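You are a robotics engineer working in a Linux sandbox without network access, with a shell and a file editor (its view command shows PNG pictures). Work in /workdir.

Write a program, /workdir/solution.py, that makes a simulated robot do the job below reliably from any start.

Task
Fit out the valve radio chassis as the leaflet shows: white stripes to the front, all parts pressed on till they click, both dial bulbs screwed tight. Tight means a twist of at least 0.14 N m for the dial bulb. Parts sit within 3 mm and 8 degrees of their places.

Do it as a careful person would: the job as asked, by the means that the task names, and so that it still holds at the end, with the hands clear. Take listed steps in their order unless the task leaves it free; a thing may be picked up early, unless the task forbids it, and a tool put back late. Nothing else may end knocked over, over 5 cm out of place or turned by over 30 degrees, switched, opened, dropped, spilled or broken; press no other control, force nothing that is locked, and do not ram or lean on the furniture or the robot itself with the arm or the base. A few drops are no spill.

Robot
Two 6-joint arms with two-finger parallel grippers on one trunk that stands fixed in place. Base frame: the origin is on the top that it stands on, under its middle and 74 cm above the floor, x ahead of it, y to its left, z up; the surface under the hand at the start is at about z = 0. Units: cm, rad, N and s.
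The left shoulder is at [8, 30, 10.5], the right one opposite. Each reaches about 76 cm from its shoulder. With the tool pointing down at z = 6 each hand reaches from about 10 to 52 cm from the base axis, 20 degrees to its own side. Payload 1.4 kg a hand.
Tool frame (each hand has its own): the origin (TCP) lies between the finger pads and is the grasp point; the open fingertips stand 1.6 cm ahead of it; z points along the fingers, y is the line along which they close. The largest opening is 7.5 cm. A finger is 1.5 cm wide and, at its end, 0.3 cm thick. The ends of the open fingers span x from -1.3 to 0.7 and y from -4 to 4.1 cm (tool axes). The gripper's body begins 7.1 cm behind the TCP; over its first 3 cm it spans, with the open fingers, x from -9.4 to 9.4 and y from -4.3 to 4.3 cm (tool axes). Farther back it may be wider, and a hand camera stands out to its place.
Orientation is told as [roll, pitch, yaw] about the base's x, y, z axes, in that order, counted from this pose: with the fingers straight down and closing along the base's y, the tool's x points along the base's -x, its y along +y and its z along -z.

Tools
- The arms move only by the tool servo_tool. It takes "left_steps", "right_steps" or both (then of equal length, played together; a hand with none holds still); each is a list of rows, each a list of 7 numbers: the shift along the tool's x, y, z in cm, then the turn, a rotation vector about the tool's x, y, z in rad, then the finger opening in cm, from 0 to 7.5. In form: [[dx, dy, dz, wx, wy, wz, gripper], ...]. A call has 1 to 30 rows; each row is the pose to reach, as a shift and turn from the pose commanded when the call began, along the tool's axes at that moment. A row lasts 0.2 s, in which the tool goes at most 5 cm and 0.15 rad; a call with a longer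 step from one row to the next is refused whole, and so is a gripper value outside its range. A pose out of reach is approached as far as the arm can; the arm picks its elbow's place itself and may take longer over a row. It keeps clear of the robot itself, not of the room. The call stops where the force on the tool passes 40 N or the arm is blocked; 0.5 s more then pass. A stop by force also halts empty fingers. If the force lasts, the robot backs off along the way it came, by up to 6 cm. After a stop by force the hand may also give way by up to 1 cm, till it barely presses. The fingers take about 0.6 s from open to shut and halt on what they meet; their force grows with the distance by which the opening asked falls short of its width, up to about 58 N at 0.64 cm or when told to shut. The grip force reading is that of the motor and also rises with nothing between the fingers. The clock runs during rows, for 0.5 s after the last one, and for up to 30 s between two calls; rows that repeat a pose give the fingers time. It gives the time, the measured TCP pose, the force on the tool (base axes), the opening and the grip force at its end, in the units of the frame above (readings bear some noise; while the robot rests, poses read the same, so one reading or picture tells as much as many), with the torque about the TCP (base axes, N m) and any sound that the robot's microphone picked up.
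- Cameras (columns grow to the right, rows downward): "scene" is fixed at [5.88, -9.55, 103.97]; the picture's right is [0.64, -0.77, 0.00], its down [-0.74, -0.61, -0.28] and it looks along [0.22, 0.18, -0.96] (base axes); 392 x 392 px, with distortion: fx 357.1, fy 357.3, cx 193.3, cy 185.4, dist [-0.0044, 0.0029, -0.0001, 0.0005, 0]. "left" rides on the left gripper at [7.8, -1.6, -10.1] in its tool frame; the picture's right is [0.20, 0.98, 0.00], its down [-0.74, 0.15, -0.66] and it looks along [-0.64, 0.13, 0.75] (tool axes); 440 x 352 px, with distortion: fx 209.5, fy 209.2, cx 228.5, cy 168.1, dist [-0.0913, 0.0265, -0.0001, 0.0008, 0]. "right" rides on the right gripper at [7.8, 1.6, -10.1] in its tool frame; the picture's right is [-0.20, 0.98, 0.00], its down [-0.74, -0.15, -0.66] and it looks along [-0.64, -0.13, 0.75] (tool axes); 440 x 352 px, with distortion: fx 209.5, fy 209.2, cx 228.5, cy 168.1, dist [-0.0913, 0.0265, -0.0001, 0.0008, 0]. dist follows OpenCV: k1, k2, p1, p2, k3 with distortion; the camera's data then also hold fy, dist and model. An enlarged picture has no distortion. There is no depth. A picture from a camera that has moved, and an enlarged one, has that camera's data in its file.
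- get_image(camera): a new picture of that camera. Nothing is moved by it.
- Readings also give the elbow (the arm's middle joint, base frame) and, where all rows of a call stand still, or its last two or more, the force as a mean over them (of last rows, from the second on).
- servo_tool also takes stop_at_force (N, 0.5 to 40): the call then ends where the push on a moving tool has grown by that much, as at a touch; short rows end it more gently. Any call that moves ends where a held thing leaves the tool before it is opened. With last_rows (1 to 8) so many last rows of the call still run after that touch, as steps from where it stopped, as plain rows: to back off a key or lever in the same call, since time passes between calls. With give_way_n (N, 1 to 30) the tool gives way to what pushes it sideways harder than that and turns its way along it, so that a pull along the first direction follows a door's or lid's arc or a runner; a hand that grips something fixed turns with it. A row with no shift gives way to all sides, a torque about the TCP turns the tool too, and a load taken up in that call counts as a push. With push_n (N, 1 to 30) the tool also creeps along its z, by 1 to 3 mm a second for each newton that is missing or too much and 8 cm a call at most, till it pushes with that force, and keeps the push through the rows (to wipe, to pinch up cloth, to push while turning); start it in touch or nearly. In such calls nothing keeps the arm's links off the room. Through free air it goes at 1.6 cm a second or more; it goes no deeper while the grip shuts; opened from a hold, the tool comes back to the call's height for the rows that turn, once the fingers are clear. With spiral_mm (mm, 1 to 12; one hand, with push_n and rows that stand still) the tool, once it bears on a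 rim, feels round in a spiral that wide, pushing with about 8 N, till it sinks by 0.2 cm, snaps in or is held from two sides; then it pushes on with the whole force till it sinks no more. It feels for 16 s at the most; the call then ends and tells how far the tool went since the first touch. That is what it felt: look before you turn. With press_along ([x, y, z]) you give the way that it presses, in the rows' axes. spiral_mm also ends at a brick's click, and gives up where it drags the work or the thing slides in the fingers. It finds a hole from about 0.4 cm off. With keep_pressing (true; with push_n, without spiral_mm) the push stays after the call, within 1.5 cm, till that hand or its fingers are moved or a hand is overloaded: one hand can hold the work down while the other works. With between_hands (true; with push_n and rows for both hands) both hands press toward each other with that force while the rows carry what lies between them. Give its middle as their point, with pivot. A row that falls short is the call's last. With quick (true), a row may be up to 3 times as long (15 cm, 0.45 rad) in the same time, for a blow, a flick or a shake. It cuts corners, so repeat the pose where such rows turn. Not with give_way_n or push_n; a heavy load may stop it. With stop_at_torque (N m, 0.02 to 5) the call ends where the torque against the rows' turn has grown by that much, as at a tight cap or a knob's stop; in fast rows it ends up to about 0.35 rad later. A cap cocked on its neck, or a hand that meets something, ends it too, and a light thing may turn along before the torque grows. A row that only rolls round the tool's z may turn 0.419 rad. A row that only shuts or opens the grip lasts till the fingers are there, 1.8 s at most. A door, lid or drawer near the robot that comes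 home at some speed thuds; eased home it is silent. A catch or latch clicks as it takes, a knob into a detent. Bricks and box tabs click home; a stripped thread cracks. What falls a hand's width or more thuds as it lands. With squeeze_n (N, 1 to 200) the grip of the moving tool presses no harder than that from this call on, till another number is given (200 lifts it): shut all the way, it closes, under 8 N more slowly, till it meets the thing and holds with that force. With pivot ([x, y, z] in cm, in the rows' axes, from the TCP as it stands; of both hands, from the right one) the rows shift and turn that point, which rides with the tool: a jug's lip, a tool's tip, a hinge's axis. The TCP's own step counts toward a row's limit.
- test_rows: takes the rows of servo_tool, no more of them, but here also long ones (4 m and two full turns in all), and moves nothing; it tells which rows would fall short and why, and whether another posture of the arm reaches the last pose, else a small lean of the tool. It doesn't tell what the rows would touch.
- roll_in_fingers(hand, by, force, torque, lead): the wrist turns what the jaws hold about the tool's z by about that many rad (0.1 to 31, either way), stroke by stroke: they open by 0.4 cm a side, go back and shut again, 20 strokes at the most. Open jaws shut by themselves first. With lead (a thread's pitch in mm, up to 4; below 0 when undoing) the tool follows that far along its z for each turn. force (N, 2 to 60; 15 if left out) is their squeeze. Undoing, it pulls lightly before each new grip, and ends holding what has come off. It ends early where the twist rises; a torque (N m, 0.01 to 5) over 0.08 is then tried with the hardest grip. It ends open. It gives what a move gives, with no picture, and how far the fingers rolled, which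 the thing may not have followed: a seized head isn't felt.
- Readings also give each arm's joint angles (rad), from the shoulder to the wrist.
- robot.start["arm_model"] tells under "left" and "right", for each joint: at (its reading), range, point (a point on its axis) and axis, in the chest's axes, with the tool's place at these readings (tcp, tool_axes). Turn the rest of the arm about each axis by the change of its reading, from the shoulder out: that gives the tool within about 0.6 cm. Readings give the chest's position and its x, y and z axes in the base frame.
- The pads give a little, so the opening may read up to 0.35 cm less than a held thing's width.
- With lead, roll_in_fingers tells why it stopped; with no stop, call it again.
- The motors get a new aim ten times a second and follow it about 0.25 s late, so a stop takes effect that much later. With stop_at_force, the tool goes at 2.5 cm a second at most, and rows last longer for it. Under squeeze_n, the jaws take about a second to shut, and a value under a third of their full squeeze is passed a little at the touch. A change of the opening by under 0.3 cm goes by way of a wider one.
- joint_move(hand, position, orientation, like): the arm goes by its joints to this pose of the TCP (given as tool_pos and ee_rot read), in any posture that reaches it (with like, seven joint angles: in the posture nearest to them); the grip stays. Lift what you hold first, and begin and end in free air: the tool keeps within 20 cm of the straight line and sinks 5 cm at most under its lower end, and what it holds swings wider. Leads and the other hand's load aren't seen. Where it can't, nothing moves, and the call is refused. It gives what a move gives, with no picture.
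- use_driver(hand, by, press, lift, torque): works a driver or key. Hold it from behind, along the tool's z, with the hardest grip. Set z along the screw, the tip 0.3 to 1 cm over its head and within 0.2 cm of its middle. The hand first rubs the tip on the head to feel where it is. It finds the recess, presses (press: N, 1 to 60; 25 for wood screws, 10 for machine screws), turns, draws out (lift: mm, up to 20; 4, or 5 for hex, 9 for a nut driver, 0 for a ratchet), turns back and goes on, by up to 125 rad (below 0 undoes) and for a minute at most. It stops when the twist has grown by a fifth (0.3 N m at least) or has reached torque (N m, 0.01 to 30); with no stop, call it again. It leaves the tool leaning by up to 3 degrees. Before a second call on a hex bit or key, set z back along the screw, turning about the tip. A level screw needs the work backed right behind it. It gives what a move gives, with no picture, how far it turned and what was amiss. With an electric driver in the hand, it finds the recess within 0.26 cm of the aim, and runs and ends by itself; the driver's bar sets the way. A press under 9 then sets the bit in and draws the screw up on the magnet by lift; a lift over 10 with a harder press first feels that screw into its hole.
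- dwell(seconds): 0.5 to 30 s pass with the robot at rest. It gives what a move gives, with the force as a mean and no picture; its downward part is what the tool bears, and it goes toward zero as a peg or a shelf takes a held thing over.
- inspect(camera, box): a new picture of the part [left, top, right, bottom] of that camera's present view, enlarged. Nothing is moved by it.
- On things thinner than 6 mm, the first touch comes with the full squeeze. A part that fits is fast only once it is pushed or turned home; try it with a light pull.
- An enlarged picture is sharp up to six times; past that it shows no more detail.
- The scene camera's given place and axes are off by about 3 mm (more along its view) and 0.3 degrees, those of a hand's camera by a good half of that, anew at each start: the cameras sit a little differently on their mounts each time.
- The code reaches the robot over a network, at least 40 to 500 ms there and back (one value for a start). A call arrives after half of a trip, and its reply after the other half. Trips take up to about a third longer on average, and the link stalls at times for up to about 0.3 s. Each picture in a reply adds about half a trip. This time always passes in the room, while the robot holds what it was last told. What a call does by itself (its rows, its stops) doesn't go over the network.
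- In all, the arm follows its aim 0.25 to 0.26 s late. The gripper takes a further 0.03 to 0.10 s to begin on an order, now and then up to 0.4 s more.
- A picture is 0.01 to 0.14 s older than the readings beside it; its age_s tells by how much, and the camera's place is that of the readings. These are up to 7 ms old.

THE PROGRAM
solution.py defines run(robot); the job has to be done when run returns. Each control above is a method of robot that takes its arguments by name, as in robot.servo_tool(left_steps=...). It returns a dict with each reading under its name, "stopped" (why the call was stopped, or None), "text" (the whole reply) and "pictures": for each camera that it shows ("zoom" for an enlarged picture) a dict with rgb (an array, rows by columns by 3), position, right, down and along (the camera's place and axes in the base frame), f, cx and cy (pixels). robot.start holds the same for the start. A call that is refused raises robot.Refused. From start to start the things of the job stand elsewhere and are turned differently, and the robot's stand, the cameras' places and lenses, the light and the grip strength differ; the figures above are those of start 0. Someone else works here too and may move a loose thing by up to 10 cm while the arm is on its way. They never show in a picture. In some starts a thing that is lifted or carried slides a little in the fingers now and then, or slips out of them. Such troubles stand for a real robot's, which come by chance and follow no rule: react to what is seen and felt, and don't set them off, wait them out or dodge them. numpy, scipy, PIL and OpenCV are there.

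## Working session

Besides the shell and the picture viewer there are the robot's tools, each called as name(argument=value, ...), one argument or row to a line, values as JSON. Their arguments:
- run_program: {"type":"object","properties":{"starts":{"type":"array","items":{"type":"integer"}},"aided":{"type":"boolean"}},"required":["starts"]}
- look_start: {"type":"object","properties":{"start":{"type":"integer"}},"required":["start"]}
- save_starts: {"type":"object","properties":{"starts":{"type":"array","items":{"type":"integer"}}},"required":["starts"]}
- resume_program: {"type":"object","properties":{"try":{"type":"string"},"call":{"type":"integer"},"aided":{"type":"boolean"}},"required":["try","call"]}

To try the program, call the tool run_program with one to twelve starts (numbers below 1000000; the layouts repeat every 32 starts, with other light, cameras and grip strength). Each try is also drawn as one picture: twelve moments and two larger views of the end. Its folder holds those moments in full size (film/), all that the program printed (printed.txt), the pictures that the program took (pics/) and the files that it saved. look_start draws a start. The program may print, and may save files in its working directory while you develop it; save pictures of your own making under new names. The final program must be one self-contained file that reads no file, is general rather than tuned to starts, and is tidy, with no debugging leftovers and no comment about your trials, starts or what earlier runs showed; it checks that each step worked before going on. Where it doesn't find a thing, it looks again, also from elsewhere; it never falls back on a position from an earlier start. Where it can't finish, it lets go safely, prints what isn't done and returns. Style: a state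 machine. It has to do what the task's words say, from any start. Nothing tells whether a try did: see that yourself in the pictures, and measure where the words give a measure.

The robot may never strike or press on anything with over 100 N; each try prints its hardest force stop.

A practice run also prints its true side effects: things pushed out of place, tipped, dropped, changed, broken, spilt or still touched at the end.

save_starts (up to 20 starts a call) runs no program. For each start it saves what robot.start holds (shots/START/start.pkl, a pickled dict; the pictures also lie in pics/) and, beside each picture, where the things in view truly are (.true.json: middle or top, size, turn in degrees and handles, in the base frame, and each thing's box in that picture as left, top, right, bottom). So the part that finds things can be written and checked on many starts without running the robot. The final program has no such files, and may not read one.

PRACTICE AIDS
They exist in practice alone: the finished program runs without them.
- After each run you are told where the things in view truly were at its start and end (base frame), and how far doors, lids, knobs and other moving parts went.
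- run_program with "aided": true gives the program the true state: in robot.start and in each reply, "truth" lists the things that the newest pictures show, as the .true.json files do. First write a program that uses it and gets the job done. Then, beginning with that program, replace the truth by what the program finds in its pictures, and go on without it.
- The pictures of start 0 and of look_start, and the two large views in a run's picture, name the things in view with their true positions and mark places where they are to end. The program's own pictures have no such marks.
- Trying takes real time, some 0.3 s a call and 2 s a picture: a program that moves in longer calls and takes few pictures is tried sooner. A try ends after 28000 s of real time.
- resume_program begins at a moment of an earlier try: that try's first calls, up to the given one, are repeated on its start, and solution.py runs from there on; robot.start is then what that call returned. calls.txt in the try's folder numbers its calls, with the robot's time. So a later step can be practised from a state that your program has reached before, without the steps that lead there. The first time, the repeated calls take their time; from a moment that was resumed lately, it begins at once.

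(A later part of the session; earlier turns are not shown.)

```bash
cd /workdir && cat src/d_arm.py
```

```text
# ---------------------------------------------------------------- keeping clear of things
class Room:
    """Boxes and cylinders over the table, to be kept clear of."""

    def __init__(self, bulk):
        self.poses = np.array([T for T, _, _ in bulk], np.float32)
        self.halves = np.array([half for _, half, _ in bulk], np.float32)
        self.round = np.array([is_round for _, _, is_round in bulk])
        self.extent = (np.abs(self.poses[:, :3, :3]) @ self.halves[:, :, None])[:, :, 0]

    def clearance(self, balls, most=3.0):
        """For balls (x, y, z, radius) of any leading shape: the room around each, up to so much."""
        flat = balls.reshape(-1, 4).astype(np.float32).T.copy()
        gaps = np.minimum(flat[2] - flat[3], most)
        reach = flat[3] + most
        low, high = flat[:3] - reach, flat[:3] + reach
        starts, ends = self.poses[:, :3, 3] - self.extent, self.poses[:, :3, 3] + self.extent
        for k in np.flatnonzero((starts < high.max(1, initial=-999)).all(1) & (ends > low.min(1, initial=999)).all(1)):
            near = np.flatnonzero(((starts[k, :, None] < high) & (ends[k, :, None] > low)).all(0))
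            out = np.abs(self.poses[k, :3, :3].T @ (flat[:3, near] - self.poses[k, :3, 3:]))
            if self.round[k]:
                out = np.array([np.hypot(out[0], out[1]), out[2]]) - self.halves[k, 1:, None]
            else:
                out -= self.halves[k, :, None]
            distance = np.linalg.norm(np.maximum(out, 0), axis=0) + np.minimum(out.max(0), 0)
            gaps[near] = np.minimum(gaps[near], distance - flat[3, near])
        return gaps.reshape(balls.shape[:-1])


def finger_balls():
    """One finger as balls; y counts outwards from its inner face."""
    balls = []
    for z, radius, count in ((1.42, 0.2, 3), (0.75, 0.32, 3), (-0.15, 0.48, 3), (-1.25, 0.68, 3), (-2.6, 0.95, 3)):
        for x in np.linspace(0.6 - 0.8 * radius, z - 2.15 + 1.2 * radius, count):
            balls.append((x, radius, z, radius))
    return np.array(balls + [(x, 1.35, z, 1.4) for x, z in ((-0.6, -4.6), (-2.8, -4.6), (-5.0, -4.9), (-0.6, -6.4), (-8.0, -7.0))])


FINGER_BALLS = finger_balls()
TIP_BALLS = 18
BODY_BALLS = np.array([(x, y, -8.3, 1.6) for x in (-0.8, -4.4, -7.9) for y in (-2.9, 0, 2.9)]
                      + [(-4.4, 0, -11.5, 3.4), (-7.6, 0, -10.3, 2.1), (-4.4, 0, -16.6, 4.3)])
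CAMERA_BALLS = np.array([(8.4, 1.7, -10.7, 2.2), (5.2, 1.1, -11.2, 1.3), (2.2, 0.6, -11.4, 1.3)])
GUARDED_BALLS = np.array([(x, side * y, z, r) for side in (1, -1) for x, y, z, r in (
    (0, 3.9, 1.4, 0.05), (-0.6, 5.1, -4.6, 1.1), (-5, 5.1, -4.9, 0.85), (-8, 5.1, -7, 1.1), (-0.8, 2.9, -8.3, 1.15), (-7.9, 2.9, -8.3, 1.0))]
    + [(-4.4, 0, -11.5, 2.5), (-4.4, 0, -16.6, 2.4), (8.4, 1.7, -10.7, 0.9), (4, 0.9, -11.3, 0.65)])
CAMERA_MOUNT = {"left": pose(rot((-0.599, -0.488, 1.303)), (7.758, -1.606, -9.998)),
                "right": pose(rot((-0.515, -0.633, 1.690)), (7.762, 1.607, -10.069))}
FIELD = np.linspace(-1.4, 1.4, 57)
NO_LOAD = np.zeros((0, 4))


def fingers_at(opening):
    finger = FINGER_BALLS + np.multiply.outer(np.divide(opening, 2), [0, 1, 0, 0])[..., None, :]
    return np.stack([finger, finger * (1, -1, 1, 1)], -2).reshape(finger.shape[:-2] + (2 * len(FINGER_BALLS), 4))


def moved_balls(T, balls):
    centres = apply(T, balls[..., :3])
    return np.concatenate([centres, np.broadcast_to(balls[..., 3:], centres.shape[:-1] + (1,))], -1)


def from_line(points, start, end):
    """Distances of rows of points from the lines between two points."""
    start, span = start[..., None, :], (end - start)[..., None, :]
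    share = np.clip(((points - start) * span).sum(-1) / (span * span).sum(-1), 0, 1)
    return np.linalg.norm(points - start - share[..., None] * span, axis=-1)


def guard_gap(side, q):
    """About how far the hand is from where the robot itself stops it short of its trunk, the arm's base or the upper arm."""
    T, points, axes = arm_chain(side, q)
    base, shoulder, elbow, wrist, centre = (points[..., k, :] for k in range(5))
    hand = apply(T, GUARDED_BALLS[:, :3] * (1, -1 if side == "left" else 1, 1))
    hand = np.concatenate([hand, np.stack([centre - 4.0 * axes[..., 4, :], wrist], -2)], -2)
    back = 0.73 * np.cross(unit(elbow - shoulder), axes[..., 1, :])
    out = np.maximum(np.abs(hand - ARM_BASE[side] - 0.85 * EX) - (1.05, 8.45, 4.65), 0)
    gaps = [from_line(hand, 0 * EZ, 6.2 * EZ) - 4.9, from_line(hand, base, base + 10 * EZ) - 5.25,
            np.linalg.norm(out, axis=-1) - 2.7, from_line(hand, shoulder + back, elbow + back) - 5.7]
    return (np.min(gaps, 0) - np.r_[GUARDED_BALLS[:, 3], 3.5, 4.45]).min(-1)


def dense(path, step=0.03):
    """A path of joint angles with no joint going farther than so much from point to point."""
    path = np.asarray(path)
    counts = np.maximum(np.ceil(np.abs(np.diff(path[:, :6], axis=0)).max(1) / step), 1).astype(int)
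    return np.vstack([a + (b - a) * np.arange(n)[:, None] / n for a, b, n in zip(path, path[1:], counts)] + [path[-1]])


def gripper_solids(opening):
    """What the gripper hides from its own camera, with a little to spare."""
    corners = np.array([(0.75, -0.12, 1.75), (-0.7, -0.12, 1.75), (0.75, 0.5, 1.75), (-0.7, 0.5, 1.75),
                        (0.85, -0.05, -5.6), (0.85, 3.0, -5.6), (-7.9, -0.05, -5.6), (-7.9, 3.0, -5.6)])
    fingers = [hull_planes((corners + (0, opening / 2, 0)) * (1, side, 1)) for side in (1, -1)]
    return Solids(fingers + [box_planes((-9.6, -6.5, -16), (1.0, 6.5, -5.5))])


# ---------------------------------------------------------------- one arm
STIFFNESS = np.array([80.0, 80.0, 80.0, 10.0, 10.0, 10.0])
FRICTION = np.array([5.0, 10.0, 9.0, 8.0, 7.0, 8.0]) * 1e-3
JOINT_COSTS = np.array([1.0, 1.0, 0.8, 0.6, 0.6, 0.4])
# How far the hand may truly lie from its readings, in six groups of six: the joints' zeros, their sag under the
# hand's weight, their errors that change with their angles, the stand, the camera's mount, and the rest.
ERROR_SIZES = np.array([(0.015, 0.03, 0.04, 0.045, 0.035, 0.035), (0.001, 0.03, 0.04, 0.045, 0.02, 0.005),
                        (0.005, 0.05, 0.015, 0.01, 0.01, 0.003), (1.3, 0.8, 0.5, 0.01, 0.01, 0.02),
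                        (0.12, 0.12, 0.15, 0.004, 0.004, 0.004), (0.045, 0.045, 0.045, 0.002, 0.002, 0.002)]).ravel()
JOINTS, STAND, MOUNT, REST = slice(0, 18), slice(18, 24), slice(24, 30), slice(30, 36)


def kinship(q, other, width):
    """How alike postures are, from 0 to 1."""
    return np.exp(-(((q - other) * JOINT_COSTS / width) ** 2).sum(-1))


class Mishap(Exception):
    """A move ended otherwise than it was meant to."""


class Arm:
    """Moves one arm, and learns from its camera where its hand truly is."""

    def __init__(self, robot, side):
        self.robot, self.side = robot, side
        self.errors, self.doubt, self.snapped = np.zeros(36), np.diag(ERROR_SIZES ** 2), False
        self.parking = np.array([1.1 if side == "left" else -1.0, -0.5, 1.5, 1.0, 0, 0])
        self.read(robot.start)
        self.aim, self.aim_known = self.joints.copy(), False
        self.opening, self.last_look, self.troubles, self.barred = 7.5, self.joints, [], []
        self.lens, self.gain = View(robot.start["pictures"][side]), np.ones(3, np.float32)
        self.fixed_balls = np.vstack([BODY_BALLS, CAMERA_BALLS * (1, -1 if side == "left" else 1, 1, 1)])
        self.field = self.free_field()
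        q = np.random.default_rng(0).uniform((-2.3, -0.9, 0.3, 0.4, -0.9, -1.9), (2.3, 1.0, 2.7, 1.48, 0.9, 1.9), (14000, 6))
        T = forward(side, q)
        self.lookouts = q[(np.abs(T[:, 2, 3] - 24) < 9) & (T[:, 2, 2] < -0.6) & (T[:, 0, 3] > 0)]
        self.novelty = np.ones(len(self.lookouts))

    def read(self, reply):
        q = joints_from_reading(self.side, reply[self.side + "_joint angles"])
        weights = np.repeat([100.0, 1500.0], 3)
        gap = difference(pose_from_reading(self.side, reply), forward(self.side, q)) * weights
        rows = np.vstack([jacobian(self.side, q) * weights[:, None], 2000 * np.eye(6)])
        self.joints = q + np.linalg.lstsq(rows, np.r_[gap, np.zeros(6)], rcond=None)[0]
        self.width = reply[self.side + "_gripper_width"]
        self.force = np.array(reply.get(self.side + "_mean force", reply[self.side + "_force"]))
        self.twist = reply[self.side + "_torque"][2]
        self.snapped |= any(line.startswith("heard") and ("snap" in line or "click" in line) for line in reply["text"].splitlines())
        return reply

    def parked(self):
        return np.abs(self.joints - self.parking).max() < 0.1

    # where the hand is
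    def error_terms(self, q):
        T, points, axes = arm_chain(self.side, q)
        levers = T[..., None, :3, 3] - 12 * T[..., None, :3, 2] - 4 * T[..., None, :3, 0] - points
        return np.stack([np.ones_like(q), (levers[..., 0] * axes[..., 1] - levers[..., 1] * axes[..., 0]) / 30, np.cos(q) - 0.7], -2)

    def joint_errors(self, q):
        return (self.errors[JOINTS].reshape(3, 6) * self.error_terms(q)).sum(-2)

    def ends(self):
        base, stand, mount, rest = pose(p=ARM_BASE[self.side]), self.errors[STAND], self.errors[MOUNT], self.errors[REST]
        return nudged(base, stand) @ inv(base), nudged(np.eye(4), mount + rest)

    def hand(self, q=None):
        q = self.joints if q is None else q
        before, after = self.ends()
        return before @ forward(self.side, q + self.joint_errors(q)) @ after

    def solve(self, T):
        """The readings at which the hand truly has these poses, and how far they are inside its reach."""
        before, after = self.ends()
        true, margin = inverse(self.side, inv(before) @ T @ inv(after))
        q = true - self.joint_errors(true - self.joint_errors(true))
        return q, np.minimum(margin, np.minimum(q - JOINT_LOW, JOINT_HIGH - q).min(-1))

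    def sensitivity(self, point):
        """How the errors shift and turn the hand, told about a point in the room."""
        T, J = self.hand(), jacobian(self.side, self.joints, point)
        own = lever(point - T[:3, 3]) @ np.kron(np.eye(2), T[:3, :3])
        return np.hstack([J * term for term in self.error_terms(self.joints)] + [lever(point - ARM_BASE[self.side]), own, own])

    def uncertainty(self, point):
        G = self.sensitivity(point)
        return G @ self.doubt @ G.T

    def learn(self, fit, T, own=np.zeros((6, 6))):
        """Takes in that a thing at T, give or take its own covariance, was seen as the fit tells. Gives its likeliest pose."""
        G = -self.sensitivity(T[:3, 3])
        before = G @ self.doubt @ G.T + own
        weight, step = np.linalg.inv(before), difference(fit.T, T)
        gain = self.doubt @ G.T @ weight
        self.errors = self.errors + gain @ step
        self.doubt = self.doubt - gain @ (before - np.linalg.inv(weight + fit.information)) @ gain.T
        return nudged(T, own @ weight @ step)

    def distrust(self, share):
        """Gives up a share of what was learnt."""
        self.doubt = self.doubt + share * (np.diag(ERROR_SIZES ** 2) - self.doubt)

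    def forget_locals(self):
        kept = np.ones(36)
        kept[REST] = 0.9 * np.exp(-np.abs(self.joints - self.last_look).sum() / 0.5)
        fresh = (1 - kept ** 2) * ERROR_SIZES ** 2
        fresh[STAND] += np.array([0.015, 0.015, 0, 0, 0, 0.0003]) ** 2
        self.errors, self.doubt = self.errors * kept, self.doubt * np.outer(kept, kept) + np.diag(fresh)
        self.last_look = self.joints

    # pictures
    def look(self, points=None, size=None):
        """A picture, enlarged on some points with so much around them if they are given."""
        self.forget_locals()
        if points is None:
            picture = self.robot.get_image(camera=self.side)["pictures"][self.side]
        else:
            pixels, depth = self.aimed(self.lens).project(np.atleast_2d(points))
            rim = size * self.lens.focal[0] / np.maximum(depth, 3.0)[:, None]
            low, high, whole = (pixels - rim).min(0), (pixels + rim).max(0), self.lens.size
            span = whole * np.clip(((high - low) / whole).max(), 0.17, 0.99)
            corner = np.clip((low + high - span) / 2, 0, whole - span - 1)
            picture = self.robot.inspect(camera=self.side, box=[int(v) for v in (*corner, *(corner + span))])["pictures"]["zoom"]
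        return self.aimed(View(picture))

    def aimed(self, view):
        T = self.hand()
        view.camera, view.blockers, view.gain = T @ CAMERA_MOUNT[self.side], gripper_solids(self.width).at(T), self.gain
        return view

    def sight(self, q, spots, near):
        """How well the camera would show spots (point and normal) from each posture, from 0 to 1."""
        cameras, spots = (self.hand(q) @ CAMERA_MOUNT[self.side]).astype(np.float32), spots.astype(np.float32)
        rays = spots[:, :3] - cameras[:, None, :3, 3]
        local, distance = rays @ cameras[:, :3, :3], np.linalg.norm(rays, axis=-1)
        cells = (local[..., :2] / np.maximum(local[..., 2:], 0.1) + FIELD[-1]) / (FIELD[1] - FIELD[0])
        cells = np.clip(cells + 0.5, 0, len(FIELD) - 1).astype(np.int16)
        facing = np.clip(-(rays * spots[:, 3:6]).sum(-1) / distance / 0.4 - 0.85, 0, 1)
        return self.field[cells[..., 1], cells[..., 0]] * np.minimum(near / distance, 1) ** 2 * facing

    def free_field(self):
        """The directions in which the camera sees past the open fingers."""
        view = self.aimed(self.lens)
        points = apply(view.camera, 30 * np.stack(np.broadcast_arrays(FIELD, FIELD[:, None], 1.0), -1).reshape(-1, 3))
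        free = view.shows(points, 10).reshape(len(FIELD), -1).astype(np.uint8)
        return np.clip((cv2.distanceTransform(free, cv2.DIST_L2, 3) - 1) / 3.5, 0, 1) ** 0.7

    # room taken up
    def balls(self, q, opening, load=NO_LOAD, T=None):
        """The hand, what it holds and the arm as balls; the fingertips come first."""
        T = self.hand(q) if T is None else T
        _, points, axes = arm_chain(self.side, q)
        links = [points[..., 4, :] - 4.0 * axes[..., 4, :], points[..., 3, :]]
        links += [points[..., 3, :] + s * (points[..., 2, :] - points[..., 3, :]) for s in (0.25, 0.5, 0.75, 1.0)]
        links = np.stack(links, -2)
        links = np.concatenate([links, np.full(links.shape[:-1] + (1,), 5.0)], -1)
        return np.concatenate([moved_balls(T, fingers_at(opening)), moved_balls(T, np.vstack([self.fixed_balls, load])), links], -2)

    def clearance(self, room, q, opening, load=NO_LOAD, T=None):
        """The room around each ball, and last that which the robot's own guard may still grant."""
        balls = self.balls(q, opening, load, T)
        gaps = room.clearance(balls)
        if len(load):
            points, held = arm_chain(self.side, q)[1], slice(-6 - len(load), -6)
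            for a, b, radius in ((0, 1, 4.6), (1, 2, 3.7)):
                distance = from_line(balls[..., held, :3], points[..., a, :], points[..., b, :])
                gaps[..., held] = np.minimum(gaps[..., held], distance - load[:, 3] - radius)
        return np.concatenate([gaps, self.guard(q)[..., None] + 0.2], -1)

    def guard(self, q):
        """How far the hand is from where the robot stops it, less about the postures that the robot has barred."""
        errors = [(max(guard_gap(self.side, other), 0) + 0.4) * kinship(q, other, 0.35) for other in self.barred]
        return guard_gap(self.side, q) - np.max(errors, 0, initial=0)

    def allowed(self, q):
        """Whether the robot's own guard lets the arm have these joint angles. Where that is in doubt, the robot is asked."""
        if not -0.2 < self.guard(q) < 3.0:
            return self.guard(q) > 0
        way = [self.aim] + [np.r_[end[0], -0.6, 1.6, 1.3, end[4:]] for end in (self.aim, q)] + [q]
        aims = np.vstack([np.linspace(a, b, 11)[1:] for a, b in zip(way, way[1:])])
        barred = "30 (row" in self.robot.test_rows(**self.rows(aims))["text"]
        self.barred += [q] * barred
        return not barred

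    def shyness(self, q):
        """A cost for postures like those in which something has gone wrong."""
        return sum(2.5 * kinship(q, other, 0.2) for other in self.troubles)

    def bulk(self, q):
        """This arm as something for the other one to keep clear of."""
        points = arm_chain(self.side, q)[1]
        upper = [np.r_[points[1] + s * (points[2] - points[1]), 5.0] for s in (0, 0.25, 0.5, 0.75)]
        balls = np.vstack([self.balls(q, 7.5)[2 * len(FINGER_BALLS) - 8:], upper, np.r_[self.hand(q)[:3, 3], 4.0]])
        return [post_at(x, y, r + 2, z - r - 2, z + r + 2) for x, y, z, r in balls] + [post_at(*points[0, :2], 7.0, 0, 12)]

    # moving
    def rows(self, aims):
        steps = inv(forward(self.side, self.aim)) @ forward(self.side, aims)
        turns = rotvec(steps[:, :3, :3])
        for before, turn in zip(turns, turns[1:]):
            if before @ turn < -4:
                turn -= 2 * np.pi * unit(turn)
        return {self.side + "_steps": np.c_[steps[:, :3, 3], turns, np.full(len(steps), self.opening)].tolist()}

    def play(self, aims, opening=None, **options):
        """Sends joint aims as rows."""
        self.opening = self.opening if opening is None else float(np.clip(opening, 0, 7.5))
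        aims = np.clip(np.atleast_2d(aims), JOINT_LOW + 0.002, JOINT_HIGH - 0.002)
        for first in range(0, len(aims), 30):
            way = np.vstack([self.aim, aims[first:first + 30]])
            reply = self.read(self.robot.servo_tool(**self.rows(way[1:]), **options))
            self.aim = way[-1]
            self.aim_known &= bool(guard_gap(self.side, way[1:]).min() > 2.0)
            if reply["stopped"] or "out of reach" in reply["text"]:
                self.aim, self.aim_known = self.joints.copy(), False
                short = re.search(r"\(row (\d+):.*short by ([\d.]+) cm", reply["text"])
                if short and not reply["stopped"]:
                    # Only a stop takes the aim back to where the hand is; a push stays on.
                    last = way[int(short[1]) - 1:][:2]
                    self.aim = last.mean(0) if np.abs(last[1] - last[0]).max() < 0.05 else self.aim
                self.barred += [self.aim] * ("would meet" in reply["text"])
                raise Mishap(reply["stopped"] or "the arm fell short")

    def follow(self, path, speed=1.0, opening=None, rest=0, **options):
        """Goes from the present aim through the joint aims of a path, starting and ending gently."""
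        path = np.vstack([self.aim, np.clip(path, JOINT_LOW + 0.002, JOINT_HIGH - 0.002)])
        path = dense(np.c_[path, np.r_[np.ravel(speed)[0], np.broadcast_to(speed, len(path) - 1)]])
        path, speed = path[:, :6], path[1:, 6]
        T = forward(self.side, path)
        shifts = np.linalg.norm(np.diff(T[:, :3, 3], axis=0), axis=1)
        turns = np.linalg.norm(rotvec(T[1:, :3, :3] @ np.swapaxes(T[:-1, :3, :3], 1, 2)), axis=1)
        lengths = np.max([shifts / 4.7, turns / 0.14, np.abs(np.diff(path, axis=0)).max(1) / 0.2], axis=0) / speed
        marks = np.r_[0, np.cumsum(lengths + 1e-9)]
        count = int(np.ceil(marks[-1] + min(marks[-1], 2.0)))
        pace = np.minimum(np.minimum(np.arange(1, count + 1), np.arange(count, 0, -1)) / 3, 1.0)
        pace = pace if marks[-1] <= pace.sum() else np.ones(count)
        times = np.cumsum(pace) / pace.sum() * marks[-1]
        aims = np.array([np.interp(times, marks, column) for column in path.T]).T
        self.play(np.vstack([aims] + [aims[-1]] * rest), opening, **options)

    def renew_aim(self):
        """In free air: makes the robot's aim and the one reckoned with here the same again."""
        q = np.clip(self.joints, JOINT_LOW + 0.03, JOINT_HIGH - 0.03)
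        T = forward(self.side, q)
        angles = Rotation.from_matrix(T[:3, :3] @ TOOL_DOWN).as_euler("xyz")
        try:
            self.read(self.robot.joint_move(hand=self.side, position=T[:3, 3].tolist(), orientation=angles.tolist()))
        except self.robot.Refused:
            return
        self.aim, self.aim_known = q, True

    def miss(self, q, point):
        """How far a point that rides with the hand, and the hand's turn, are from where they would be at q."""
        gap = jacobian(self.side, self.joints, point) @ (q - self.joints)
        return np.linalg.norm(gap[:3]), np.linalg.norm(gap[3:])

    def settle(self, T, point=None, within=0.1, tries=4):
        """Works off what friction leaves between the hand and a pose close by."""
        q = self.solve(T)[0]
        point = T[:3, 3] if point is None else point
        for _ in range(tries):
            shift, turn = self.miss(q, point)
            if shift < within and turn < 0.2 * within:
                return
            if not self.aim_known:
                self.aim = self.joints + np.clip(self.aim - self.joints, -2 * FRICTION, 2 * FRICTION)
            lead = np.clip(self.aim - self.joints - 0.3 * (q - self.joints), -3 * FRICTION, 3 * FRICTION)
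            self.follow([q + np.where(np.abs(q - self.joints) > 2 * FRICTION, 0.8 * FRICTION * np.sign(q - self.joints), lead)], 0.6)

    def leading(self, path, pushes, point):
        """Aims that lead a path of readings by the joints' friction and by pushes downwards."""
        lead, aims = np.clip(self.aim - self.joints, -1.5 * FRICTION, 1.5 * FRICTION), []
        for before, q, push in zip(path, path[1:], pushes):
            lead = lead + (FRICTION * np.sign(q - before) - lead) * np.clip(np.abs(q - before) / 0.002 - 0.3, 0, 0.6)
            aims.append(q + lead + self.give(q, point, push))
        return aims

    def glide(self, path, speed, push=0.0, point=0 * EZ, rest=0):
        """Follows a path of readings closely, with a push downwards that grows along it."""
        self.follow(self.leading(path, push * np.linspace(0, 1, len(path))[1:] ** 2, point), speed, rest=rest)

    def trace(self, path, push, point):
        """Follows a path of readings closely, a row to each point, pushing downwards all the way."""
        self.play(self.leading(path, np.full(len(path), push), point))

    def give(self, q, point, push):
        """How far the soft joints give way when a point on the hand pushes down so hard."""
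        _, points, axes = arm_chain(self.side, q)
        return np.cross(axes, point[..., None, :] - points)[..., 2] * -push / 100 / STIFFNESS

    def grip(self, opening, squeeze=200):
        self.play([self.aim] * 3, opening, squeeze_n=squeeze)
```

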